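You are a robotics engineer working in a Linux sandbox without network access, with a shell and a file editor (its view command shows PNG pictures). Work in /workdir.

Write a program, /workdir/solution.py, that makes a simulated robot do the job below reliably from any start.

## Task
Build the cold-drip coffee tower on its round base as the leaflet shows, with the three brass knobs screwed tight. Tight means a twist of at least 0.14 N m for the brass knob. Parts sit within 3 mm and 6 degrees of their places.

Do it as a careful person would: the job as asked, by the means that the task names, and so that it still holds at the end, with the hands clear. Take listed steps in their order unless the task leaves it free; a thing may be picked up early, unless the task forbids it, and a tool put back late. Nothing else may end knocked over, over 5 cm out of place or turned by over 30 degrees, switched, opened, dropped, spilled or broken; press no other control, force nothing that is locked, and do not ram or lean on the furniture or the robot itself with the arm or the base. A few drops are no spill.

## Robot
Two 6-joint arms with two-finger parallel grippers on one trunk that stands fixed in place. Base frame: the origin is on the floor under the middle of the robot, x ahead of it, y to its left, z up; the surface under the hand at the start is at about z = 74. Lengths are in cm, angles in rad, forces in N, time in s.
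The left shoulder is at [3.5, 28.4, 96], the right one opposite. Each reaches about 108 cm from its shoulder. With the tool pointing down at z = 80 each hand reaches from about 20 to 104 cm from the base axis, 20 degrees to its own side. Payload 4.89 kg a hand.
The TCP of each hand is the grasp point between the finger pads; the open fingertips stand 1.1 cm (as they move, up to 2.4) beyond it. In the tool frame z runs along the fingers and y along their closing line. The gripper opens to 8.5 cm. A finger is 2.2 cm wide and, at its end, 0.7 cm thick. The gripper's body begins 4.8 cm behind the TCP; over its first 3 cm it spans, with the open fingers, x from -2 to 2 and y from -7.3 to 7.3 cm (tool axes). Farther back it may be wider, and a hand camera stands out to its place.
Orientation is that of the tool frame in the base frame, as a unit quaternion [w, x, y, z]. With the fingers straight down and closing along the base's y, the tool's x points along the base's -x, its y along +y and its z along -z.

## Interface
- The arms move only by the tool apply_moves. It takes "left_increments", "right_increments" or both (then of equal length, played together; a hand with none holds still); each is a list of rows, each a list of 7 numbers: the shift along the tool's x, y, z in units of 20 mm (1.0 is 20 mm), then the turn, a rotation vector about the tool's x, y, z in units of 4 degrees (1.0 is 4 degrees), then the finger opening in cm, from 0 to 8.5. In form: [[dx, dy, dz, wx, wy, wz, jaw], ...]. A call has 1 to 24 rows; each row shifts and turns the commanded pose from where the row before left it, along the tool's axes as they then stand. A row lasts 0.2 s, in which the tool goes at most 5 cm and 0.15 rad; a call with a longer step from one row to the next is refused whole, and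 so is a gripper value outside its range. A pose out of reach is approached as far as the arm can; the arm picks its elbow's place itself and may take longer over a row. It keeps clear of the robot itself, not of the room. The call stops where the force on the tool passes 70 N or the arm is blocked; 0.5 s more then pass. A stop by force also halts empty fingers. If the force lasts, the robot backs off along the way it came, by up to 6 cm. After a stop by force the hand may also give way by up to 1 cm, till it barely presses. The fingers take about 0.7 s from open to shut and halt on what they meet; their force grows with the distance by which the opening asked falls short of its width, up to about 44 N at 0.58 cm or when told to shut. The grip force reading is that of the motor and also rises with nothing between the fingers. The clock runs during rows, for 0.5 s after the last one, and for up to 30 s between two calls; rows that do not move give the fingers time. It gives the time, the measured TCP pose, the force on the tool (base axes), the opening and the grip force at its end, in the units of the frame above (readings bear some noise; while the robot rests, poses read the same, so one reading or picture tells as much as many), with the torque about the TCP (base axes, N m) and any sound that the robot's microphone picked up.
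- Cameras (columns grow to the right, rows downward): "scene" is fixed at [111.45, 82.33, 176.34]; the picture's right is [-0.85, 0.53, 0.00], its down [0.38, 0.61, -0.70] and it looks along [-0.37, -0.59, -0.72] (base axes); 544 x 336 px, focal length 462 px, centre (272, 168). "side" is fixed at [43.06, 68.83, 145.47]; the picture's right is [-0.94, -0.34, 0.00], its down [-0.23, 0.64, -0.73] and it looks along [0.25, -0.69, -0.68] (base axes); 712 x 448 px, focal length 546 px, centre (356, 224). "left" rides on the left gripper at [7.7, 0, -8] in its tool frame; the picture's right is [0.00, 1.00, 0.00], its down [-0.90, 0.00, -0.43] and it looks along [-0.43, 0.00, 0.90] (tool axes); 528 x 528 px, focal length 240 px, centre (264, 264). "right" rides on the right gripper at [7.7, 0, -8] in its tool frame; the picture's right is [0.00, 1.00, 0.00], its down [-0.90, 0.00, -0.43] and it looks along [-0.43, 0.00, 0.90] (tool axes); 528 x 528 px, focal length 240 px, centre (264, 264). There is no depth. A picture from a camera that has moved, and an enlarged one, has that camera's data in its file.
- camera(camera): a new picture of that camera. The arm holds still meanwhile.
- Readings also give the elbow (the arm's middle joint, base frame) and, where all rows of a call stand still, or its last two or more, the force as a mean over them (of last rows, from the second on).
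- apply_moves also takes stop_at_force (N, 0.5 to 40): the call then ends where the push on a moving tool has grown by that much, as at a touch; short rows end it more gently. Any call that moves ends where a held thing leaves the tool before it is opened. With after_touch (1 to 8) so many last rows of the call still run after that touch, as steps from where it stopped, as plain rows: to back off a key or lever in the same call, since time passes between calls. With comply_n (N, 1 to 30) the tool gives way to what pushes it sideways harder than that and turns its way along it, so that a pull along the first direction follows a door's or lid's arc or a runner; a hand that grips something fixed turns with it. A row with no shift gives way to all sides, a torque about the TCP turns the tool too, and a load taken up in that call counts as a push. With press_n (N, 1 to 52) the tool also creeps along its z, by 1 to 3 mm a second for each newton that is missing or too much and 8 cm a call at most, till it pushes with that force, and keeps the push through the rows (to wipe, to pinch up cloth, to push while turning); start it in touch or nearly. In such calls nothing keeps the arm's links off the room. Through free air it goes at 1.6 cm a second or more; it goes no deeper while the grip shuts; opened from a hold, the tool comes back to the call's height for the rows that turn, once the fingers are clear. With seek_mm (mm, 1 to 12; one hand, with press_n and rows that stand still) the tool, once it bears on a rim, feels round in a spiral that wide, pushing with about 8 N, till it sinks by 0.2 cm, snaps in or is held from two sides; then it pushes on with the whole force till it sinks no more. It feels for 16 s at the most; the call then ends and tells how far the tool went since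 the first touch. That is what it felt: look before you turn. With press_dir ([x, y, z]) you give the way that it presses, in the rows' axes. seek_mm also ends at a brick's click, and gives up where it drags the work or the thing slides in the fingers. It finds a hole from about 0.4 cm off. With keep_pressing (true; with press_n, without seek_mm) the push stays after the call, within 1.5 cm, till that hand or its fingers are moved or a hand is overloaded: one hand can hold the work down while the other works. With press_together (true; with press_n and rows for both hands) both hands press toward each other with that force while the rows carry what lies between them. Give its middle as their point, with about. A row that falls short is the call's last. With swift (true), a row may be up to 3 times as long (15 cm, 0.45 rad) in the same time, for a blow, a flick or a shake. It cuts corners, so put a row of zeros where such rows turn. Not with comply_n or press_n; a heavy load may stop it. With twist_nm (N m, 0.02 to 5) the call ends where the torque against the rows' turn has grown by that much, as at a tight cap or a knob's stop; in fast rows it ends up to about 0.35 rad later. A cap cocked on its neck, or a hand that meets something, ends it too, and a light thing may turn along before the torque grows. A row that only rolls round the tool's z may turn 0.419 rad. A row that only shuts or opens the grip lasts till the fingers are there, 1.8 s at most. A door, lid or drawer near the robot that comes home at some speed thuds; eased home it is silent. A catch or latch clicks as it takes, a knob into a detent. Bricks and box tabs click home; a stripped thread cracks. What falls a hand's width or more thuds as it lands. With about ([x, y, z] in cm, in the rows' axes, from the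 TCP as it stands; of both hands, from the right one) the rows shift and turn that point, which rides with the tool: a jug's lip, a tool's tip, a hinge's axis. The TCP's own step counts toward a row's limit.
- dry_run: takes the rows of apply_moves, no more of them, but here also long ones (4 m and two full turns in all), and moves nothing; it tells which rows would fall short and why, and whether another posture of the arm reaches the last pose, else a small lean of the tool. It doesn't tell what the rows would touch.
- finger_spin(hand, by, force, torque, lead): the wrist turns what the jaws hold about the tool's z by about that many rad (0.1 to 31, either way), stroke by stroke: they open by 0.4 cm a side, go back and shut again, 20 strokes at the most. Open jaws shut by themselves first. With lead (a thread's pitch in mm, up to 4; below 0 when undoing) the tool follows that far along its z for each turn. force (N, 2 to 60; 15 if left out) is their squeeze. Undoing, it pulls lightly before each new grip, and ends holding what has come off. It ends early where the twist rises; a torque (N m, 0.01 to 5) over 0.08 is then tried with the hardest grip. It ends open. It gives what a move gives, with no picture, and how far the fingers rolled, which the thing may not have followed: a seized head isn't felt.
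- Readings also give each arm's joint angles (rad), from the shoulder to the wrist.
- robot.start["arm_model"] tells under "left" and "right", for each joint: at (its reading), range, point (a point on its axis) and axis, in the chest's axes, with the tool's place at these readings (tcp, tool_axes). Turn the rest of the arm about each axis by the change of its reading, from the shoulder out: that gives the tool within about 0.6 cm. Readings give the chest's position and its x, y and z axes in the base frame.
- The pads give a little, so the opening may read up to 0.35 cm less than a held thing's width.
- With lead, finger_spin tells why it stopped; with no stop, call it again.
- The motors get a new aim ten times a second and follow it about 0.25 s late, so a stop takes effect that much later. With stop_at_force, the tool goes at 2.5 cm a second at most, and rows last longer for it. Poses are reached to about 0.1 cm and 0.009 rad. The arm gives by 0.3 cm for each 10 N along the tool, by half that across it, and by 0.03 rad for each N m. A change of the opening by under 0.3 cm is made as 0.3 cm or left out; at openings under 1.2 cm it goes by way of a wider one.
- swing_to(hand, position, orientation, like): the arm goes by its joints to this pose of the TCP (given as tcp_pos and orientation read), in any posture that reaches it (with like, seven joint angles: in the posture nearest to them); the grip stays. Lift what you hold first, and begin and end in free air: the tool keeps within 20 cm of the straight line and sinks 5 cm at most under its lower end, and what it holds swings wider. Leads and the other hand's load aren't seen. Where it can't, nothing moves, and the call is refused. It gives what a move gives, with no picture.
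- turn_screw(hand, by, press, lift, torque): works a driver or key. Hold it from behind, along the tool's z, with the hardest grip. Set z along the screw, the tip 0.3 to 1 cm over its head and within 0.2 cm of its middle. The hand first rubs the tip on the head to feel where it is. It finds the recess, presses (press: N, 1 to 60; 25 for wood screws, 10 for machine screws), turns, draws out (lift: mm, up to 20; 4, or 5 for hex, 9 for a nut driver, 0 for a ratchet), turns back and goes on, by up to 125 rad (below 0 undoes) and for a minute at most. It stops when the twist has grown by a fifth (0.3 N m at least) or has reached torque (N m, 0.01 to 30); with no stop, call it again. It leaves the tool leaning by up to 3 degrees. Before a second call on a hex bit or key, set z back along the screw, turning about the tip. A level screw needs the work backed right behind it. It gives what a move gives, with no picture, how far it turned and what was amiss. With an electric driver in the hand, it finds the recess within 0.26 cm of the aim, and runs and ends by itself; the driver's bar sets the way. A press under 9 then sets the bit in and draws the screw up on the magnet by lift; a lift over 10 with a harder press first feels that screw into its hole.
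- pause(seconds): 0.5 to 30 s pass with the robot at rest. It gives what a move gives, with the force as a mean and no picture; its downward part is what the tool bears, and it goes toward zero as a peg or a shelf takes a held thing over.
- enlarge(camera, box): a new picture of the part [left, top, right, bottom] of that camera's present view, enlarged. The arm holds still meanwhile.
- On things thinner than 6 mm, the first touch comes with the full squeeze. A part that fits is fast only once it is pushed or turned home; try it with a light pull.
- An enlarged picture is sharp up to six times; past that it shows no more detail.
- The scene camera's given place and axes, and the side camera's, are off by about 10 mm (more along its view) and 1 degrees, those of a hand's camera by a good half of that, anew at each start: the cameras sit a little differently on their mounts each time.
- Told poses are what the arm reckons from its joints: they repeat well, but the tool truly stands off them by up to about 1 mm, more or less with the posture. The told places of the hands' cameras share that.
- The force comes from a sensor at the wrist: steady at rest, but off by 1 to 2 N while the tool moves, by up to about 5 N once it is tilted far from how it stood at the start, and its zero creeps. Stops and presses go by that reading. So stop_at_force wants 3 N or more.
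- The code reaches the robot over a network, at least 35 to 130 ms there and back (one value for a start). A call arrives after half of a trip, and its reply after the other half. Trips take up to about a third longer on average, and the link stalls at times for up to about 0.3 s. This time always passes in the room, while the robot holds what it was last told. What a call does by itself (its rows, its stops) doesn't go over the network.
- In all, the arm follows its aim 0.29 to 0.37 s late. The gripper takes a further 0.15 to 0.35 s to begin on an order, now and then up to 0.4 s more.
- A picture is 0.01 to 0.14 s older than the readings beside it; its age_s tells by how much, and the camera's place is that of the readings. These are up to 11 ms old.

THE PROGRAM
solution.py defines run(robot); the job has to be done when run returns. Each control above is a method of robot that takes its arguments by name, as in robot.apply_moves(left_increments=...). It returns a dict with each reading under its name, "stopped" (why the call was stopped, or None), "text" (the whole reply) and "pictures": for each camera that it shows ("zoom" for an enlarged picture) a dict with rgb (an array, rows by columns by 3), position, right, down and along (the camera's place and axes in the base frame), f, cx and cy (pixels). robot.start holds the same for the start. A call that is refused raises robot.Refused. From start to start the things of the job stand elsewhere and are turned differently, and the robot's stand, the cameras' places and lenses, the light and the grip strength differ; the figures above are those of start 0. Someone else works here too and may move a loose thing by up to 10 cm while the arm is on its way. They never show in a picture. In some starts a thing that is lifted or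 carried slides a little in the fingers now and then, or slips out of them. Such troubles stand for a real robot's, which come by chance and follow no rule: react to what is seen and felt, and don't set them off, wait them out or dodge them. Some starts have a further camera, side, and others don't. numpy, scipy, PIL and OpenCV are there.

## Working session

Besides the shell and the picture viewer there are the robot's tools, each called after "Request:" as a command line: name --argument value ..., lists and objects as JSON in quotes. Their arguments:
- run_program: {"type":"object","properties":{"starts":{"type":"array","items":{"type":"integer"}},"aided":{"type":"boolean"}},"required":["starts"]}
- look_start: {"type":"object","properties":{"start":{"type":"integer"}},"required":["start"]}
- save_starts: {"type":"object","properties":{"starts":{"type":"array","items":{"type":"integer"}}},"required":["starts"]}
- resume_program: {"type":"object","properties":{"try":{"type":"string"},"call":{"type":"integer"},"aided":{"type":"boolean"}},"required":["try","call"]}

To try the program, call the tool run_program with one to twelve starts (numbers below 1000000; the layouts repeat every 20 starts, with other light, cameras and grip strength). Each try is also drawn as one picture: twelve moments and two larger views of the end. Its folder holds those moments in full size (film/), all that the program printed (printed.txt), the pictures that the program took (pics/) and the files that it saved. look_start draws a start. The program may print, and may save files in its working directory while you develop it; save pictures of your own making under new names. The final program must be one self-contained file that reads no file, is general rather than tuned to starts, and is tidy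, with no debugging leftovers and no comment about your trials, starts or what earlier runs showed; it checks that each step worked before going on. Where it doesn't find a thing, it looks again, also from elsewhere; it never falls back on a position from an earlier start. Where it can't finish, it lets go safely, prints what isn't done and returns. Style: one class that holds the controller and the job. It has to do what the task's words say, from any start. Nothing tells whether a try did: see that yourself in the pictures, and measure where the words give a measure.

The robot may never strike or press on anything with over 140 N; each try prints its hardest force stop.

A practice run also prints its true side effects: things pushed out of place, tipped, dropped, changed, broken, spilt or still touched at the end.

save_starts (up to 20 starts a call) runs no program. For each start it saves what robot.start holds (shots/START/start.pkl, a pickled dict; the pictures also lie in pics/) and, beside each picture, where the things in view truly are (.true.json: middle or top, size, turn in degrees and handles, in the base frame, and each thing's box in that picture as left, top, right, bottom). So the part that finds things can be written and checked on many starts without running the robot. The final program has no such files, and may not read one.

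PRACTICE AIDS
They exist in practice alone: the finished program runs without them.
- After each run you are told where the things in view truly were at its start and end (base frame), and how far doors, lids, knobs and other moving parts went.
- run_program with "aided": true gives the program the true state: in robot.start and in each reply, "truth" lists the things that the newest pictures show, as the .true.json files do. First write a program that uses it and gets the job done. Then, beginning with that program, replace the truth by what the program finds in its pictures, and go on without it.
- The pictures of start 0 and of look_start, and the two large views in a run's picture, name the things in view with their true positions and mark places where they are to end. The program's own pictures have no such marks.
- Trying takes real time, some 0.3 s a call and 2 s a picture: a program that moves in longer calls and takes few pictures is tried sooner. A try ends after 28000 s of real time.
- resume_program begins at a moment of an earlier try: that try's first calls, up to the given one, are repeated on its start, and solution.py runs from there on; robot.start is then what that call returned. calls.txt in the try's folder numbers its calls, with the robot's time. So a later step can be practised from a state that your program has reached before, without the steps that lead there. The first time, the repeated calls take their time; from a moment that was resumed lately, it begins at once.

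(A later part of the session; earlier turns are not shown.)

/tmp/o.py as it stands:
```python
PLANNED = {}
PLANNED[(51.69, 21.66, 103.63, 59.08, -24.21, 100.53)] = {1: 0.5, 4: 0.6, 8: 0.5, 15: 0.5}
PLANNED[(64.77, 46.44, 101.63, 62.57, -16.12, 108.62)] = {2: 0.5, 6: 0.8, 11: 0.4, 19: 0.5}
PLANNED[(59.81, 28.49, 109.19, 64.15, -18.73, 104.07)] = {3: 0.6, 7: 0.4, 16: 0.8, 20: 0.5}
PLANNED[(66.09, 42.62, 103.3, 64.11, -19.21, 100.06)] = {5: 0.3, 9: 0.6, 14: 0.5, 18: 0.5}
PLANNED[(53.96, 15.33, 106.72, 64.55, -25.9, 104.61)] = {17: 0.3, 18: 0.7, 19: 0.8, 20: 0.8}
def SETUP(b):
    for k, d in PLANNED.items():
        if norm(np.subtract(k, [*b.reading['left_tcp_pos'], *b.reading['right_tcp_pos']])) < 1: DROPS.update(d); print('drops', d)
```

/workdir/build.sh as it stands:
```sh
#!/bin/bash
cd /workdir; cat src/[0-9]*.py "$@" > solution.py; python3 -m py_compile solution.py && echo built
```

```bash
cd /workdir && wc -l src/*.py && cat drops.py && cat dev.py | head -150
```

```text
    90 src/10_head.py
   151 src/20_shapes.py
   433 src/30_vision.py
   146 src/35_strays.py
   284 src/40_hand.py
   847 src/50_builder.py
  1951 total
#!/usr/bin/env python3
# drops.py "{start: {step: share}}" ["extra code"]  (starts must be in shots/)
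import sys,pickle,subprocess
D=eval(sys.argv[1]); out='PLANNED = {}\n'
for s,d in D.items():
    r=pickle.load(open(f'shots/{s}/start.pkl','rb')); out+='PLANNED[%r] = %r\n'%(tuple(map(float,(*r['left_tcp_pos'],*r['right_tcp_pos']))),d)
out+='''def SETUP(b):
    for k, d in PLANNED.items():
        if norm(np.subtract(k, [*b.reading['left_tcp_pos'], *b.reading['right_tcp_pos']])) < 1: DROPS.update(d); print('drops', d)
'''
open('/tmp/o.py','w').write(out+(sys.argv[2] if len(sys.argv)>2 else '')+'\n')
subprocess.run(['./build.sh','dev.py','/tmp/o.py'])


# ================= development only
import pickle, time, traceback, base64, zlib
np.set_printoptions(precision=2, suppress=True, linewidth=200)
LOG = []; STATES = {}
_print = print
LASTSAID = ['']
def print(*a):
    if str(a[0]).startswith(('Looking', 'Stopped', 'Not built', 'The tower')): LASTSAID[0] = a[0]
    with open('log.txt', 'a') as f: _print(*a, file=f)
class Spy:
    def __init__(s, robot):
        s.r, s.start, s.n, s.Refused = robot, robot.start, 0, robot.Refused
        if 'left_orientation' not in s.start: s.start = pickle.loads(zlib.decompress(base64.b64decode(STATE[1])))['reading']
    def __getattr__(s, name):
        def f(**kw):
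            t0 = time.time(); r = getattr(s.r, name)(**kw); s.n += 1; r['real'] = time.time() - t0
            h = kw.get('hand') or ('left' if 'left_increments' in kw else 'right')
            LOG.append(('call', s.n, name, kw, {k: v for k, v in r.items() if k != 'pictures'}))
            extra = [l for l in r['text'].split('\n') if not any(l.startswith(p) for p in ('t:', 'left_', 'right_', 'chest', 'left joints', 'right joints'))]
            if name not in ('enlarge', 'camera') and (r['stopped'] or extra or name != 'apply_moves' or 'press_n' in kw):
                print('   #%d %s %s z%.2f F%s gap%.2f %s %s' % (s.n, name[:6], {k: v for k, v in kw.items() if 'incr' not in k and k != 'press_dir'}, r[h + '_tcp_pos'][2], r[h + '_ft_force'], r[h + '_finger_gap'], (r['stopped'] or '')[:18], ' | '.join(e for e in extra if 'changed by as much' not in e)[:400]))
            return r
        return f
_fit = fit
def fit(views, form, pose, prior, *a, **k):
    out = _fit(views, form, pose, prior, *a, **k)
    if QUIET[0] == 0 and views:
        name = next((n for n in SHAPES if SHAPES[n] is form), '?')
        LOG.append(('fit', [dict((x, y) for x, y in vars(v).items() if x != 'image') for v in views], name, pose, out, prior, a, k.get('frame'), [(t.name, t.pose) for t in k.get('screens', ())]))
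        d = out[0] @ inverse(pose)
        print('      fit %s %s q%.2f d%s r%s' % (name, [v.n for v in views], out[1], (out[0][:3, 3] - pose[:3, 3]) * 10, np.degrees(turn_vector(d)).round(1)))
    return out
_fj = fit_jointly
def fit_jointly(own, side, unknowns, screens, *a):
    before = [u[0].pose for u in unknowns]; s0 = side.pose
    _fj(own, side, unknowns, screens, *a)
    for (p, prior, frame), b in zip(unknowns, before):
        LOG.append(('fit', [dict((x, y) for x, y in vars(v).items() if x != 'image') for v in (own, side)], p.name, b, (p.pose, p.trust), prior, a, frame, [(t.name, t.pose) for t in screens if t is not p]))
    p = unknowns[0][0]
    print('      joint %s [%d, %d] q%.2f d%s r%s' % (p.name, own.n, side.n, p.trust, (p.pose - before[0])[:3, 3] * 10, np.degrees(turn_vector(p.pose @ inverse(before[0]))).round(1)), ' '.join('%.2f' % u[0].trust for u in unknowns[1:]))
QUIET = [0]; INSP = [0]; CATCH = [0]
def hush(name):
    f = getattr(TowerBuilder, name)
    def g(self, *a, **k):
        QUIET[0] += 1
        try: return f(self, *a, **k)
        finally: QUIET[0] -= 1
    setattr(TowerBuilder, name, g)
for _n in ('find_base', 'identify', 'read_layout', 'measure', 'find_tower', 'look_near'): hush(_n)
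def say(p): return '%s mid%s axis%s q%.2f' % (p.name, middle_of(p).round(1), p.pose[:3, 2].round(2), p.trust)
class Dev(TowerBuilder):
    def look(self, *a, **k):
        v = TowerBuilder.look(self, *a, **k); v.n = self.robot.n
        LOG.append(('view', dict((x, y) for x, y in vars(v).items() if x != 'image')))
        return v
    def identify(self, views, grid):
        before = list(self.loose); d = TowerBuilder.identify(self, views, grid)
        print('identify', [v.n for v in views], ' '.join('%s%s%.2f' % (p.name[:5], p.pose[:2, 3].round(1), p.trust) for p in self.loose if not any(p is q for q in before)), 'MISSING', self.missing(), ' '.join('%s%s%.2f' % (p.name[:5], p.pose[:2, 3].round(), p.trust) for p in d[:3]))
        return d
    def views_of(self, *a):
        self.lastviews = TowerBuilder.views_of(self, *a); return self.lastviews
    def look_near(self, name, place, *a):
        t = time.process_time(); p = TowerBuilder.look_near(self, name, place, *a); vs = vars(self).pop('lastviews')
        LOG.append(('fit', [dict((x, y) for x, y in vars(v).items() if x != 'image') for v in vs], p.name, p.pose, (p.pose, p.trust), None, place, None, [(t.name, t.pose) for t in self.things()]))
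        print('  NEAR', place.round(1), [v.n for v in vs], say(p), 'cpu %.0f' % (time.process_time() - t)); return p
    def search(self, views):
        print('  SEARCH', [v.n for v in views], self.missing()); self.save(); TowerBuilder.search(self, views)
    def calibrate(self, hand, *a):
        b = TowerBuilder.calibrate(self, hand, *a); print('calib', hand, b.pose[:3, 3], '%.2f' % b.trust); return b
    def relocate(self, part):
        self.save(); print('  RELOCATE at', self.robot.n, say(part)); ok = TowerBuilder.relocate(self, part)
        if not ok: print('  NO WAY')
        return ok
    def plan_drag(self, part):
        p = TowerBuilder.plan_drag(self, part)
        if p: print('  DRAG', p.hand, '%.1f' % p.grade, np.degrees(steering(p.hand, p.tool)[3:]).round(), p.shift)
        return p
    def pick(self, p, *a):
        s = steering(p.hand, p.part.pose @ p.grip); e = steering(p.hand, p.goal @ p.grip)
        print('== %s #%d t%.0f cpu%.0f %s grade %.1f pick %s lean %s yaw %.0f goal %s axis %s lean %s yaw %.0f' % (p.part.name, self.robot.n, self.reading['t'], time.process_time(), p.hand, p.grade, s[:3].round(1), np.degrees(s[3:5]).round(), np.degrees(s[5]), p.goal[:3, 3].round(1), p.goal[:3, 2].round(1), np.degrees(e[3:5]).round(), np.degrees(e[5])))
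        TowerBuilder.pick(self, p, *a)
    def inspect(self):
        INSP[0] = 1
        try: TowerBuilder.inspect(self)
        finally: INSP[0] = 0
    def check(self, hand, part, step):
        CATCH[0] *= INSP[0]; TowerBuilder.check(self, hand, part, step); e = inverse(seat_on(self.tower, step)) @ part.pose
        print('   %s %s q%.2f mm%s lean %.1f' % ('inspect' if INSP[0] else 'CHECK', part.name, part.trust, e[:3, 3] * 10, np.degrees(lean_of(e))), '' if step.number in self.tower else 'REJECTED')
    def take_stock(self):
        self.save(); print('STOCK at', self.robot.n, LASTSAID[0])
        for c in ('scene',): self.robot.camera(camera=c)
        if any(w in LASTSAID[0] for w in HALT):
            for c in ('left', 'right'): self.robot.camera(camera=c)
            raise SystemError('halt ' + LASTSAID[0])
        TowerBuilder.take_stock(self)
    def measure(self, hand, step, widely):
        p = self.held[hand]; before = p.in_tool
        TowerBuilder.measure(self, hand, step, widely)
        d = p.in_tool @ inverse(before); c = (tip_length(self.gap(hand)) - HOLDS[p.name].depth) * Z
        shift, r = (carry(d, c) - c) * 10, np.degrees(turn_vector(d))
        print('    %s hand %s q%.2f mm%s r%s' % ('SLID' if norm(shift) > 2.5 or norm(r) > 2 else '    ', p.name, p.trust, shift.round(1), r.round(1)))
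    def find_tower(self):
        b = self.tower[0].pose; TowerBuilder.find_tower(self); print('tower moved', (self.tower[0].pose - b)[:3, 3])
    def save(self):
        STATES[self.robot.n] = pickle.dumps({k: slim(v) for k, v in vars(self).items() if k not in ('robot', 'lastviews', 'reading', 'find_base')} | {'reading': {k: v for k, v in self.reading.items() if k != 'pictures'}})
    def advance(self, step):
        self.save()
        if step.number > LAST or time.time() - T0 > LIMIT: raise SystemError('last')
        TowerBuilder.advance(self, step)
    def travel(self, hand, goal, *a):
        p = self.held[hand]; n = self.steps_left()[0].number if self.tower and self.steps_left() else 0
        if p and n in DROPS and STEPS[n].name == p.name: self.share = DROPS.pop(n)
        TowerBuilder.travel(self, hand, goal, *a)
    def play(self, hand, poses, **o):
        if 'share' in vars(self):
            share = vars(self).pop('share'); rows = rows_through([*poses, poses[-1]], 0.0); k = int(share * len(rows)); p = self.held[hand]
            rows += [[0] * 7 for _ in range(max(k + 8 - len(rows), 0))]
            for r in rows[k:k + 3]: r[6] = min(HOLDS[p.name].width + 0.6, 8.5)
            print('FORCED DROP', p.name, 'row', k, 'of', len(rows), poses[min(k, len(poses) - 1)][:3, 3].round())
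            for i in range(0, len(rows), 24): self.reading = self.robot.apply_moves(**{hand + '_increments': rows[i:i + 24]})
            self.aim[hand] = self.tool(hand); self.held[hand] = None
            raise RuntimeError(f"the {p.name} slipped out of the fingers")
        return TowerBuilder.play(self, hand, poses, **o)
    def feel_down(self, hand, *a):
        ok = TowerBuilder.feel_down(self, hand, *a); step = self.steps_left()[0]
        if self.held[hand] and self.held[hand].name == step.name and self.over_tower((self.tool(hand) @ self.held[hand].in_tool)[:3, 3]):
            h = self.over_seat(hand, step); print('      over seat %.2f' % h, 'CAUGHT ' + step.name if not ok and h > step.home else '')
            CATCH[0] += not ok and h > step.home
            if CATCH[0] > 16: raise SystemError('too many catches')
        return ok
    def set_jaw(self, hand, o):
        TowerBuilder.set_jaw(self, hand, o)
        if o == 0: print('      gap %.2f F%s' % (self.gap(hand), self.reading[hand + '_ft_force']))
    def let_go(self, hand, part):
        if self.held[hand] and part.name == self.steps_left()[0].name: print('      release over seat %.2f' % self.over_seat(hand, self.steps_left()[0]))
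        TowerBuilder.let_go(self, hand, part)
def slim(v):
    if isinstance(v, dict): return {k: slim(x) for k, x in v.items()}
    if isinstance(v, np.ndarray) and v.size > 9999: return v.astype(bool)
    if isinstance(v, list): return [slim(x) for x in v]
    if isinstance(v, Record) and hasattr(v, 'form'): return Record(**{**vars(v), 'form': None})
    return v
HALT = (); STATE = None; LAST = 99; DROPS = {}; T0 = time.time(); LIMIT = 4500
def RESUME(b): pass
def SETUP(b): pass
def revive(b):
    if isinstance(b.tower, list):
        b.tower = dict(enumerate(b.tower)); vars(b).pop('lost', None); b.failed_grips = []; b.wary = False; old = True
```

```bash
cd /workdir && cat src/10_head.py src/20_shapes.py
```

```text
"""Builds the cold-drip coffee tower in the order of its leaflet.

Lengths are in cm and angles in rad. A pose is a 4 x 4 matrix. A part's own frame has its
origin in the middle of its underside and its z along its axis.
"""
from functools import cache
from itertools import chain, islice, product, zip_longest
from types import SimpleNamespace as Record

import cv2
import numpy as np
from scipy.spatial.distance import cdist
from scipy.spatial.transform import Rotation

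X, Y, Z = np.eye(3)
HANDS = ("left", "right")
OTHER = {"left": "right", "right": "left"}


def without(things, *parts):
    return [thing for thing in things if not any(thing is part for part in parts)]


# ---------------------------------------------------------------- poses

def turn(vector):
    return Rotation.from_rotvec(vector).as_matrix()


def turn_vector(matrix):
    return Rotation.from_matrix(matrix[:3, :3]).as_rotvec()


def pose_of(place=(0, 0, 0), axes=np.eye(3)):
    pose = np.eye(4)
    pose[:3, :3], pose[:3, 3] = axes, place
    return pose


def upright(place, yaw=0.0):
    return pose_of(place, turn(Z * yaw))


def shifted(pose, shift):
    return pose_of(pose[:3, 3] + shift, pose[:3, :3])


def inverse(pose):
    return pose_of(-pose[:3, 3] @ pose[:3, :3], pose[:3, :3].T)


def carry(pose, points):
    return np.asarray(points, float) @ pose[:3, :3].T + pose[:3, 3]


def norm(vectors):
    return np.linalg.norm(vectors, axis=-1)


def unit(vectors):
    return vectors / np.maximum(norm(vectors), 1e-9)[..., None]


def wrap(angle, period=2 * np.pi):
    return (angle + period / 2) % period - period / 2


def bearing(vector):
    return np.arctan2(vector[1], vector[0])


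def radial(angles):
    angles = np.asarray(angles, float)
    return np.stack([np.cos(angles), np.sin(angles), 0 * angles], -1)


def yaw_of(pose):
    return bearing(pose[:3, 0])


def lean_of(pose):
    return np.arccos(np.clip(pose[2, 2], -1, 1))


def through(points, places, weights=None):
    """The upright pose that takes points as near as can be to places."""
    points, places = np.asarray(points, float), np.asarray(places, float)
    start, end = np.average(points, 0, weights), np.average(places, 0, weights)
    spokes = ((places - end) @ (1, 1j, 0)) * ((points - start) @ (1, -1j, 0))
    return upright(end, np.angle(np.average(spokes, 0, weights))) @ pose_of(-start)

# ---------------------------------------------------------------- the parts

SOCKET_RADIUS = 6.2     # of the circle on which the square sockets lie
SOCKET_HALF = 0.64
EDGE_STEP = 0.2         # between the points that sample an edge


def circle_edge(radius, z):
    angles = np.linspace(0, 2 * np.pi, int(np.clip(2 * np.pi * radius / EDGE_STEP, 16, 120)), False)
    return np.hstack([radius * radial(angles) + z * Z, radial(angles + np.pi / 2)])


def straight_edge(start, end):
    count = int(np.clip(norm(end - start) / EDGE_STEP, 3, 30))
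    points = start + np.linspace(0, 1, count + 2)[1:-1, None] * (end - start)
    return np.hstack([points, np.tile(unit(end - start), (count, 1))])


def square_corners(half, middle, yaw=0.0):
    return middle + half * np.sqrt(2) * radial(yaw + np.pi / 4 + np.arange(4) * np.pi / 2)


def square_edge(half, middle, yaw=0.0):
    corners = square_corners(half, middle, yaw)
    return np.vstack([straight_edge(corners[i - 1], corners[i]) for i in range(4)])


def socket_angles(count):
    return np.arange(count) * 2 * np.pi / count


def shape(rounds=(), squares=(), bores=(), cones=(), sockets=0, dome=0.0, glass=False, tint=(0, 0, 0)):
    """A part made of round and square pieces and bores, each (radius or half width, from z, to z).

    A cone also has its radius at the top. tint is how the part differs from the table in brightness,
    redness and yellowness. The result has the part's edges, and points all over it as its body.
    """
    flanks = [(*piece, piece[0]) for piece in rounds] + list(cones)
    height = max(piece[2] for piece in (*flanks, *squares))
    circles = {circle for low, bottom, top, high in flanks for circle in ((low, bottom), (high, top))}
    edges = [circle_edge(*circle) for circle in sorted(circles)] + [circle_edge(r, top) for r, _, top in bores]
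    for half, bottom, top in squares:
        edges += [square_edge(half, bottom * Z), square_edge(half, top * Z)]
        edges += [straight_edge(c + bottom * Z, c + top * Z) for c in square_corners(half, 0 * Z)]
    edges += [square_edge(SOCKET_HALF, SOCKET_RADIUS * radial(a) + height * Z, a) for a in socket_angles(sockets)]
    radius = max([piece[0] for piece in rounds] + [piece[0] * np.sqrt(2) for piece in squares])
    edges = np.vstack(edges)
    rings = [r * radial(socket_angles(12)) + z * Z for r, bottom, top in rounds for z in np.arange(bottom, top, 1.5)]
    body = np.vstack([edges[::4, :3], *rings, np.linspace(0, height + dome, 12)[:, None] * Z])
    return Record(rounds=rounds, squares=squares, bores=bores, flanks=flanks, sockets=sockets, dome=dome,
                  glass=glass, edges=edges, body=body, height=height + dome, radius=radius, tint=np.array(tint))


WOOD, GLASS, BRASS = (-0.6, 0.45, 0.05), (-0.05, -0.17, -0.2), (-0.3, 0.06, 0.55)
SHAPES = {
    "base": shape([(8.8, 0, 2.4)], bores=[(2.97, 2.0, 2.4)], sockets=3, tint=WOOD),
    "coaster": shape([(2.91, 0, 1.2)], tint=(0.0, 0.1, 0.08)),
    "carafe": shape([(2.89, 0, 7.3)], bores=[(2.58, 0.4, 7.3)], glass=True, tint=GLASS),
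    "funnel": shape([(2.5, 0, 0.8), (2.86, 0.8, 1.85)], tint=(-0.8, -0.25, -0.5)),
    "long post": shape(squares=[(0.6, 0, 1.1), (0.97, 1.1, 13.62), (0.6, 13.62, 14.6)], tint=WOOD),
    "middle shelf": shape([(7.97, 0, 1.38)], bores=[(2.37, 0, 1.38)], sockets=6, tint=WOOD),
    "brew cylinder": shape([(2.29, 0, 8.5), (2.9, 3.55, 4.1)], bores=[(1.99, 0.4, 8.5)], glass=True, tint=GLASS),
    "basket": shape([(1.9, 0.2, 5.6), (2.5, 5.6, 6.7)], bores=[(1.85, 5.4, 6.7)], tint=(0.2, -0.28, -0.55)),
    "shower disk": shape([(1.74, 0, 0.75), (2.5, 0.75, 1.58)], tint=(0.5, -0.2, -0.38)),
    "short post": shape([(0.3, 11.6, 13.05)], [(0.6, 0, 1.1), (0.97, 1.1, 10.6), (0.6, 10.6, 11.55)], tint=WOOD),
    "top shelf": shape([(7.97, 0, 1.38)], bores=[(2.37, 0, 1.38)], sockets=3, tint=WOOD),
    "knob": shape([(1.03, 0, 1.28), (0.31, 0, 0.5)], dome=1.03, tint=BRASS),
    "flask": shape([(2.29, 0, 2.15), (2.89, 2.15, 10.0)], bores=[(2.57, 2.4, 10.0), (0.44, 0.4, 3.97)],
                   cones=[(0.89, 0.4, 3.92, 0.89)], glass=True, tint=GLASS),
    "valve stem": shape([(0.39, 0.6, 10.8), (0.59, 10.8, 12.7)], cones=[(0.1, 0, 0.6, 0.39), (0.59, 12.7, 13.2, 0.42)],
                        tint=BRASS),
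    "flask lid": shape([(2.49, 0, 0.8), (2.87, 0.8, 1.85)], bores=[(0.69, 0, 1.85)], tint=WOOD),
    "rack": shape(squares=[(6.3, 0, 3.0)]),
}
RACK = [(name, (u, v, 1.9)) for name, v in (("long post", -3), ("short post", 3)) for u in (-6, 0, 6)]
RACK.append(("valve stem", (10.2, 0, 0.7)))
EITHER_WAY_UP = ("coaster", "long post", "middle shelf", "top shelf")


def part_at(name, pose, trust=1.0):
    return Record(name=name, form=SHAPES[name], pose=pose, trust=trust)


def middle_of(part):
    return carry(part.pose, part.form.height / 2 * Z)


def body_of(part):
    return carry(part.pose, part.form.body)


def spread_of(part):
    """How far a part extends from its middle, seen from above."""
    return norm((body_of(part) - middle_of(part))[:, :2]).max()


def surest(sightings):
    return max(sightings, key=lambda part: part.trust)


def end_for_end(part):
    """The pose of a part turned over about the middle of its longest piece."""
    _, bottom, top = max((*part.form.rounds, *part.form.squares), key=lambda piece: piece[2] - piece[1])
    return part.pose @ pose_of((bottom + top) * Z, turn(np.pi * X))


def resting(form, axes, place):
    """The pose in which a part with these axes has its middle over a place and its lowest point level with it."""
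    return pose_of(place - np.append(form.height / 2 * axes[:2, 2], (form.body @ axes[2]).min()), axes)


def depth_in(form, points):
    """How deep points, in the part's frame, lie inside it; negative outside."""
    z, round_r, square_r = points[..., 2], norm(points[..., :2]), np.abs(points[..., :2]).max(-1)
    depth = np.full(z.shape, -np.inf)
    for pieces, r in ((form.rounds, round_r), (form.squares, square_r)):
        for size, bottom, top in pieces:
            depth = np.maximum(depth, np.minimum(size - r, np.minimum(z - bottom, top - z)))
    if form.dome:
        depth = np.maximum(depth, form.dome - norm(points - (form.height - form.dome) * Z))
    for size, bottom, _ in form.bores:
        depth = np.minimum(depth, np.maximum(round_r - size, bottom - z if bottom else -np.inf))
    return depth


def outline(form, eye):
    """The edges (points and directions) that an eye sees of a part, all in the part's frame."""
    edges = [form.edges]
    for low, bottom, top, high in form.flanks:
        if norm(eye[:2]) > 1.1 * low:
            for side in radial(bearing(eye) + np.array([-1, 1]) * np.arccos(low / norm(eye[:2]))):
                edges.append(straight_edge(low * side + bottom * Z, high * side + top * Z))
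    if form.dome:
        middle = (form.height - form.dome) * Z
        sight = unit(eye - middle)
        across = unit(np.cross(Z, sight))
        axes = np.array([across, np.cross(sight, across), sight])
        arc = circle_edge(form.dome, 0)
        arc = arc[arc[:, 1] > 0]
        edges.append(np.hstack([arc[:, :3] @ axes + middle, arc[:, 3:] @ axes]))
    edges = np.vstack(edges)
    if not form.glass:
        edges = edges[depth_in(form, sight_lines(edges[:, :3], eye)).max(1) < 0.01]
    return edges[:, :3], edges[:, 3:]


def sight_lines(points, eye):
    distances = np.concatenate([np.geomspace(0.06, 3, 16), np.arange(3.8, 24, 0.8)])
    return points[:, None] + np.minimum(distances, norm(eye - points)[:, None])[..., None] * unit(eye - points)[:, None]
```

```bash
cd /workdir && sed -n 1,420p src/50_builder.py
```

```text
# ---------------------------------------------------------------- the job

SURE = 0.3                                      # the trust from which a sighting counts
CERTAIN = 0.55                                  # the trust from which a search ends
MARGIN = 2.5                                    # kept from everything on the way
SURVEYS = ((57, 0), (64, -8), (48, 6))          # x and y of the rows of views over the table
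STANDING = (0.4, 0.4, 0.01, 1e-4, 1e-4, 0.05)   # priors for fit
LEANING = (0.4, 0.4, 0.1, 0.02, 0.02, 0.05)
IN_TOWER = (0.3, 0.3, 0.1, 1e-4, 1e-4, 0.02)
LOOSE = (0.3, 0.3, 0.3, 0.04, 0.04, 0.04)
FIXED = (1e-4,) * 6
AROUND = [0 * Z, 0 * Z, *(radius * radial(angle + 9 * radius)   # where a part that catches is tried
                          for radius, count in ((0.07, 6), (0.14, 8), (0.22, 10)) for angle in socket_angles(count))]
WATCH_YAW = {"left": -1.3, "right": 1.3}
THREAD_PITCH = 0.1
ATTEMPTS = 10                                   # at each step
TIGHT = 0.2                                     # N m, for the knobs


def pose_in(picture):
    axes = np.array([picture["right"], picture["down"], picture["along"]]).T
    return pose_of(picture["position"], Rotation.from_matrix(axes).as_matrix())


def ball_round(middle, radius):
    return middle + radius * np.vstack([np.eye(3), -np.eye(3)])


def viewpoint(hand, target, yaw, elevation, distance):
    """The tool pose from which a hand's camera faces a target; lower, if the arm cannot reach that."""
    for elevation in np.arange(elevation, 0, -0.05):
        axes = tool_axes(yaw, np.pi / 2 - CAMERA_PITCH - elevation)
        eye = target - distance * (np.cos(elevation) * radial(yaw) - np.sin(elevation) * Z)
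        pose = pose_of(eye - axes @ CAMERA_PLACE, axes)
        if spare_reach(hand, pose)[0] > 1.5:
            break
    return pose


def standing(part):
    """A part of the tower with its prior and that prior's frame, for a joint fit."""
    return part, LOOSE if part.name == "valve stem" else IN_TOWER, part.pose


def has_fallen(part):
    return lean_of(part.pose) > 0.3 and not part.form.sockets


class TowerBuilder:
    """Finds the parts with the hand cameras and sets them one by one: one hand works, the other watches.

    A step that goes wrong raises RuntimeError; the builder then takes stock and goes on from what it finds.
    """

    def __init__(self, robot):
        self.robot, self.reading = robot, robot.start
        self.aim = {hand: self.tool(hand) for hand in HANDS}
        self.jaw = dict.fromkeys(HANDS, WIDE_OPEN)
        self.held = dict.fromkeys(HANDS)
        self.mount = dict.fromkeys(HANDS, np.eye(4))
        self.table_tint, self.clutter = {}, None
        self.middle = np.mean([self.aim[hand][1, 3] for hand in HANDS])
        self.tower = {}                         # the parts that are in place, by step number
        self.loose, self.rack, self.failed_grips = [], [], []
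        self.wary = False                       # whether the arms go slowly and stop at a touch

    def built(self, *others):
        return [*self.tower.values(), *others]

    def things(self):
        return self.built(*self.loose, *self.rack)

    def steps_left(self):
        return [step for step in STEPS[1:] if step.number not in self.tower]

    def over_tower(self, place):
        return norm((place - self.tower[0].pose[:3, 3])[:2]) < SHAPES["base"].radius

    # ------------------------------------------------------------ moving

    def tool(self, hand):
        w, *vector = self.reading[hand + "_orientation"]
        return pose_of(self.reading[hand + "_tcp_pos"], Rotation.from_quat([*vector, w]).as_matrix())

    def gap(self, hand):
        return min(self.reading[hand + "_finger_gap"], WIDE_OPEN)

    def balls(self, hand):
        return arm_balls(hand, self.tool(hand), self.gap(hand))

    def play(self, hand, poses, **options):
        """Takes a hand through poses, the first of which is its present aim; tells whether nothing stopped it."""
        rows = rows_through([*poses, poses[-1]], self.jaw[hand])
        for first in range(0, len(rows), 24):
            self.reading = self.robot.apply_moves(**{hand + "_increments": rows[first:first + 24]}, **options)
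            if self.reading["stopped"]:
                break
        self.aim[hand] = self.tool(hand) if self.reading["stopped"] or "press_n" in options else poses[-1]
        part = self.held[hand]
        if part and (self.gap(hand) < HOLDS[part.name].width - 0.6 or "left the tool" in self.reading["text"]):
            self.held[hand] = None
            raise RuntimeError(f"the {part.name} slipped out of the fingers")
        return not self.reading["stopped"]

    def move(self, hand, *goals):
        """Moves a hand through free air on straight legs."""
        poses = [self.aim[hand]]
        for goal in goals:
            poses += between(hand, poses[-1], goal, 4.5, eased=True)[1:]
        if not self.play(hand, poses, **({"stop_at_force": 15.0} if self.wary else {})):
            self.wary = True
            raise RuntimeError(f"the {hand} arm was stopped on its way")
        miss = inverse(self.tool(hand)) @ self.aim[hand]
        if norm(miss[:3, 3]) > 0.15 or norm(turn_vector(miss)) > 0.012:
            self.aim[hand] = self.tool(hand)

    def rise(self, hand, height):
        """Lifts a hand with what it holds, or off what it has let go, no further than its arm reaches."""
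        while height > 0.5 and spare_reach(hand, shifted(self.aim[hand], height * Z))[0] < 0.2:
            height -= 0.5
        self.move(hand, shifted(self.aim[hand], height * Z) if self.held[hand] else drawn_back(self.aim[hand], height))

    def feel(self, hand, goal, step, force):
        """Takes a hand to a pose, or till it touches something; tells whether it went all the way."""
        return self.play(hand, between(hand, self.aim[hand], goal, step), stop_at_force=force)

    def feel_down(self, hand, depth, step, force):
        return self.feel(hand, shifted(self.aim[hand], -depth * Z), step, force)

    def press(self, hand, force, poses=None):
        """Presses down with a hand, where it is or on its way through poses."""
        down = (-Z @ self.aim[hand][:3, :3]).tolist()
        self.play(hand, poses or [self.aim[hand]] * 5, press_n=force, press_dir=down)

    def steer(self, hand, goal):
        """Brings the held part to a pose, and makes up for what the arm then misses it by."""
        in_tool = self.held[hand].in_tool
        self.move(hand, goal @ inverse(in_tool))
        for _ in range(3):
            miss = (goal - self.tool(hand) @ in_tool)[:3, 3]
            if norm(miss[:2]) > 0.035:
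                self.play(hand, [self.aim[hand], shifted(self.aim[hand], 0.8 * miss)])

    def set_jaw(self, hand, gap):
        self.jaw[hand] = float(min(gap, WIDE_OPEN))
        self.play(hand, [self.aim[hand]])

    def travel(self, hand, goal, jaw=None):
        """Takes a hand to a pose, and its fingers to an opening: on the way, unless they start in a tight spot."""
        jaw = self.jaw[hand] if jaw is None else jaw
        if self.room(hand, self.aim[hand], jaw)[0] > 0.8:
            self.jaw[hand] = jaw
        self.move(hand, *self.way_to(hand, goal))
        if self.jaw[hand] != jaw:
            self.set_jaw(hand, jaw)

    def room(self, hand, poses, gap):
        """How far an arm and what it holds would be from everything else, for each of poses."""
        part = self.held[hand]
        load = carry(part.in_tool, part.form.edges[::9, :3]) if part else ()
        return clearance(*arm_balls(hand, poses, gap, load), self.things(), self.balls(OTHER[hand]))

    def way_to(self, hand, goal):
        """The stops on the lowest way to a pose that keeps well clear of everything."""
        ends, ways = (self.aim[hand], goal), []
        for vias in detours(hand, ends):
            stops = [ends[0], *vias, goal]
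            poses = np.array([p for a, b in zip(stops, stops[1:]) for p in between(hand, a, b, 2.0)])
            gaps = self.room(hand, poses, max(self.gap(hand), self.jaw[hand]))
            wanted = np.min([gaps[i] - 0.1 + 0.25 * norm(poses[:, :3, 3] - poses[i, :3, 3]) for i in (0, -1)], 0)
            reach = spare_reach(hand, poses)
            slack = min((gaps - np.minimum(wanted, MARGIN)).min(), 3 * (reach.min() - min(1.0, reach[0], reach[-1])))
            ways.append((gaps.min() > min(0.2, wanted.min() - 0.2) and slack > -3, slack, stops[1:]))
            if slack >= 0:
                break
        passable, _, stops = max(ways, key=lambda way: way[:2])
        if not passable:
            raise RuntimeError(f"there is no clear way for the {hand} hand")
        return stops

    def rest(self, hands=HANDS):
        """Takes empty hands well away from the tower, each to its own side."""
        for hand in hands:
            if not self.held[hand]:
                self.travel(hand, pose_of((55, self.middle + 36 * SIDE[hand], TABLE + 42), DOWN))

    def watch_pose(self, hand, height):
        target = np.array([*self.tower[0].pose[:2, 3], height])
        above = max(14.0, TABLE + 29 - height)
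        return viewpoint(hand, target, WATCH_YAW[hand], np.arctan2(above, 33), np.hypot(above, 33))

    def watch(self, hand, height):
        """Puts a hand out of the way, at its own side, where its camera faces the tower at a height."""
        pose = self.watch_pose(hand, height)
        if norm(pose[:3, 3] - self.aim[hand][:3, 3]) > 3:
            self.travel(hand, pose, WIDE_OPEN)

    # ------------------------------------------------------------ looking

    def look(self, hand, points=None, box=(0, 0, PICTURE_SIZE, PICTURE_SIZE)):
        """A view from a hand's camera, enlarged to take in points or a box of its picture."""
        if points is not None:
            eye = Record(pose=self.tool(hand) @ CAMERA @ self.mount[hand], f=FOCAL_LENGTH, middle=PICTURE_SIZE / 2)
            pixels = np.clip(project(eye, points), 0, PICTURE_SIZE)
            size = int(np.clip(np.ptp(pixels, axis=0).max(), PICTURE_SIZE / 6, PICTURE_SIZE))
            corner = np.clip((pixels.min(0) + pixels.max(0) - size) // 2, 0, PICTURE_SIZE - size)
            box = (*corner, *(corner + size))
        picture = self.robot.enlarge(camera=hand, box=[int(edge) for edge in box])["pictures"]["zoom"]
        return Record(hand=hand, image=colour_planes(picture["rgb"]), told=pose_in(picture),
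                      pose=pose_in(picture) @ self.mount[hand], f=picture["f"],
                      middle=np.array([picture["cx"], picture["cy"]]), tool=self.tool(hand), gap=self.gap(hand),
                      other_arm=self.balls(OTHER[hand]), table=self.table_tint.get(hand))

    def look_at(self, hand, parts, border):
        points = np.vstack([carry(part.pose, part.form.edges[:, :3]) for part in parts])
        return self.look(hand, np.vstack([points + nudge for nudge in ball_round(0, border)]))

    def survey(self, x, y):
        """Views of the whole table from high above, in a row across it."""
        def station(hand, offset):
            poses = [pose_of((x - back, self.middle + y + offset, TABLE + 51), tool_axes(0, 0.14)) for back in range(20)]
            return next((pose for pose in poses if spare_reach(hand, pose)[0] > 1.5), poses[-1])

        views = []
        self.travel("left", station("left", 38), WIDE_OPEN)
        for hand, offsets in (("right", (-12, -30, -48)), ("left", (38, 22, 6))):
            for offset in offsets:
                self.travel(hand, station(hand, offset), WIDE_OPEN)
                views.append(self.look(hand, box=(110, 0, 418, 308)))
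            tint = self.table_tint.setdefault(hand, table_tint(views[-3:]))
            for view in views[-3:]:
                view.table = tint
        return views

    def whole_table(self):
        return level_grid((70, self.middle - 5), (38, 72))

    def find_base(self):
        """Finds the base and calibrates both hand cameras on it; returns the views of the table."""
        for x, y in SURVEYS:
            views = self.survey(x, y)
            rough = {hand: sightings_of([view for view in views if view.hand == hand], "base", self.whole_table(), TABLE, 3)
                     for hand in HANDS}
            if all(found and found[0][0] > SURE for found in rough.values()):
                bases = [self.calibrate(hand, rough[hand][0][1], views) for hand in HANDS]
                if all(base.trust > 0.6 for base in bases) and norm(bases[0].pose[:3, 3] - bases[1].pose[:3, 3]) < 0.6:
                    self.tower = {0: bases[1]}
                    self.clutter = clutter_map(views, self.whole_table())
                    return views
        raise RuntimeError("the base was not found")

    def calibrate(self, hand, rough, survey):
        top = np.array([*rough[:2, 3], TABLE + SHAPES["base"].height])
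        views = showing([view for view in survey if view.hand == hand], SHAPES["base"], rough)
        for yaw, elevation, distance in ((-1.3, 1.12, 32), (0, 0.8, 36), (0, 1.33, 32), (1.3, 1.12, 32)):
            self.travel(hand, viewpoint(hand, top, heading(hand, top) + yaw * SIDE[hand], elevation, distance))
            views.append(self.look(hand, top + 10.5 * radial(socket_angles(12))))
        self.middle = top[1]
        self.rest([hand])
        self.mount[hand], pose, quality = fit_mount(views, rough)
        for view in survey:
            view.pose = view.told @ self.mount[view.hand]
        return part_at("base", upright([*pose[:2, 3], TABLE], yaw_of(pose)), quality)

    def missing(self):
        """The parts of the steps to come whose places are not known."""
        names = [step.name for step in self.steps_left()]
        for part in self.loose:
            names.remove(part.name)
        return names

    def is_free(self, part):
        rim = carry(part.pose, (part.form.radius - 0.6) * radial(socket_angles(12)) + part.form.height / 2 * Z)
        return all(norm(rim[:, :2] - thing.pose[:2, 3]).min() > thing.form.radius / (1.42 if thing.form.squares else 1)
                   for thing in self.things())

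    def identify(self, views, grid):
        """Notes the missing parts that views show standing in a grid; returns the doubtful sightings, the best first."""
        doubtful, found = [], [part_at(name, pose, trust) for name in set(self.missing()) if not in_rack(name)
                               for trust, pose in sightings_of(views, name, grid, TABLE, 3 if "shelf" in name else 6)]
        for part in sorted(found, key=lambda part: -part.trust):
            if part.name in self.missing() and self.is_free(part):
                (self.loose if part.trust > SURE else doubtful).append(part)
        return doubtful

    def read_layout(self, views):
        """Notes the rack and the parts as they were laid out, with a closer look at the doubtful ones."""
        grid = self.whole_table()
        if not self.rack:
            blocks, parts = rack_parts(views, grid)
            if parts[0].trust > SURE + 0.1:
                self.rack, self.loose = blocks, self.loose + parts
        for part in self.identify(views, grid):
            if part.trust > SURE / 3 and part.name in self.missing() and self.is_free(part):
                place = part.pose[:3, 3]
                self.identify(self.views_of(place, 6 + part.form.height / 2), level_grid(place[:2], (9, 9)))
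        for part in self.loose:
            self.clutter[norm((grid - middle_of(part))[..., :2]) < spread_of(part) + 1] = bool(part.form.sockets)

    def views_of(self, place, radius):
        """Views of a place from three sides, with as little as can be in their way."""
        hand, target, views = "left" if place[1] > self.middle else "right", place + 2 * Z, []
        self.watch(OTHER[hand], TABLE + 20)
        facing = heading(hand, target) + 0.8 * np.clip((place[1] - self.middle) / 55, -1, 1) ** 3
        probes = target + 0.4 * radius * radial(socket_angles(8))

        def merit(pose):
            lines = sight_lines(probes, carry(pose, CAMERA_PLACE))
            hidden = np.max([depth_in(thing.form, carry(inverse(thing.pose), lines)) for thing in self.things()], (0, 2))
            return min(self.room(hand, pose, WIDE_OPEN)[0], MARGIN) - np.mean(hidden > 0)

        for side in (-1.1, 0.0, 1.1):
            poses = [viewpoint(hand, target, facing + side + aside, elevation, distance)
                     for distance, elevation, aside in product((38, 46, 54), (1.0, 1.25), (0.0, -0.35, 0.35))]
            self.travel(hand, max(poses, key=merit), WIDE_OPEN)
            views.append(self.look(hand, ball_round(target, radius)))
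        return views

    def look_near(self, name, place, offsets=(0 * Z,)):
        """The best sighting of a part, in any pose, near a place or near offsets from it."""
        views = self.views_of(place, 6 + max(SHAPES[name].height / 2, SHAPES[name].radius, *map(norm, offsets)))
        return surest(stray_near(views, name, place + offset, self.things()) for offset in offsets)

    def find_again(self, part):
        """Sees how a loose part lies that has just been moved."""
        self.loose = without(self.loose, part)
        part = self.look_near(part.name, np.append(middle_of(part)[:2], body_of(part)[:, 2].min()))
        if part.trust < SURE + 0.1:
            raise RuntimeError(f"the {part.name} did not stay where it was put")
        self.loose.append(part)

    def sightings(self, name, views):
        """Sightings of a part, one look after another: where views of the table suggest, then on the shelves."""
        for place in leads(views, SHAPES[name], self.whole_table(), self.clutter, self.things(), 3):
            yield self.look_near(name, place)
        for shelf in [thing for thing in (*self.built()[::-1], *self.loose) if thing.form.sockets]:
            yield self.look_near(name, carry(shelf.pose, shelf.form.height * Z), square_corners(4.0, 0 * Z))

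    def search(self, views):
        """Notes the missing parts wherever and however they lie, starting from views of the table."""
        for name in self.missing():
            best = part_at(name, None, 0.0)
            for part in self.sightings(name, views):
                best = surest((best, part))
                if best.trust > CERTAIN - 0.13 * best.form.glass:
                    break
            if best.trust > SURE:
                self.loose.append(best)

    def uncover(self):
        """Moves a propped-up shelf aside, if a low part is missing that may be under it; tells whether it did."""
        shelves = [part for part in self.loose if part.form.sockets and part.pose[2, 3] > TABLE + 0.4]
        low = any(SHAPES[name].height < 2.5 and not SHAPES[name].sockets for name in self.missing())
        return low and any(self.relocate(shelf) for shelf in shelves)

    def find_parts(self, views, find):
        """Looks till all parts of the steps to come are found: from several places, and under the shelves."""
        for attempt, station in enumerate((*SURVEYS, SURVEYS[0])):
            if self.missing() and (attempt < len(SURVEYS) or self.uncover()):
                find(views or self.survey(*station))
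                views = None
                if attempt == 1:
                    self.uncover()

    def refit(self, hand, part):
        """Takes a close look at a loose part; tells whether it is still there."""
        level = abs(body_of(part)[:, 2].min() - TABLE) < 0.1 or part.form.squares and not has_fallen(part)
        prior = STANDING if level and not part.form.sockets else LEANING
        pose, part.trust = fit([self.look_at(hand, [part], 1.5)], part.form, part.pose, prior,
                               screens=without(self.things(), part))
        if part.trust > SURE:
            part.pose = pose
        return part.trust > SURE

    def find_tower(self):
        """Makes sure of where the base stands; if it has moved, finds it again with all that is on it."""
        base, views = self.tower[0], []
        for hand in (hand for hand in HANDS if not self.held[hand]):
            self.watch(hand, TABLE + 12)
            views.append(self.look(hand, ball_round(base.pose[:3, 3], 18)))
            pose, trust = fit(views[-1:], base.form, base.pose, STANDING, screens=without(self.things(), base))
            if trust > 0.55 and norm((pose - base.pose)[:3, 3]) < 0.5:
                return
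        for trust, pose in sightings_of(views, "base", level_grid(base.pose[:2, 3], (12, 12)), TABLE, 2)[:1]:
            moves = [upright([*pose[:2, 3], TABLE], yaw) @ inverse(base.pose) for yaw in socket_angles(180)]
            move = max(moves, key=lambda move: sum(edge_equations(view, part.form, move @ part.pose, 0.2)[3].sum()
                                                   for part in self.built() if symmetry(part.form) for view in views))
            for part in self.built() if trust > SURE else ():
                part.pose = move @ part.pose

    def sight(self, hand, part, step):
        """Views of a part and its supports from both hands, made to agree on the supports."""
        supports = named(self.built(), step.support, step.guide)
        views = [self.look_at(h, [part, *supports], 1.2) for h in (hand, OTHER[hand])]
        fit_jointly(*views, [standing(support) for support in supports], self.built(part))
        if np.mean([support.trust for support in supports]) < SURE:
            raise RuntimeError(f"the {step.support} is not where it stood")
        return views, supports

    def measure(self, hand, step, widely):
        """Finds how the held part sits in the fingers, and where its supports stand."""
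        part, tool, tower = self.held[hand], self.tool(hand), self.built()
        part.pose = tool @ part.in_tool
        views, supports = self.sight(hand, part, step)
        pads = tool @ pose_of((tip_length(self.gap(hand)) - HOLDS[part.name].depth) * Z)
        prior = (0.3, 0.06, 0.3, 0.02, 0.03, 0.03) if part.form.sockets else (0.3, 0.06, 0.3, 0.005, 0.03, 0.005)
        if widely:
            clear = [view for view in views if len(seen_edges(view, part.form, part.pose, tower)[0]) > 15]
            poses = [fit(clear, part.form, pose, prior, (0.25, 0.15, 0.1), pads, tower)[0]
                     for pose in (part.pose, *slid_poses(clear, part, pads, tower, 3))]
            merits = [np.prod([fit([view], part.form, pose, FIXED, (0.1,), pads, tower)[1] for view in clear])
                      for pose in poses]
            part.pose = poses[np.argmax(merits) if max(merits) > 1.1 * merits[0] else 0]
        fit_jointly(*views, [(part, prior, pads), *map(standing, supports)], [*tower, part], (0.2, 0.15, 0.1, 0.1))
        part.in_tool = inverse(tool) @ part.pose
        if part.trust < SURE:
            raise RuntimeError(f"the {part.name} has slid too far in the fingers")
```

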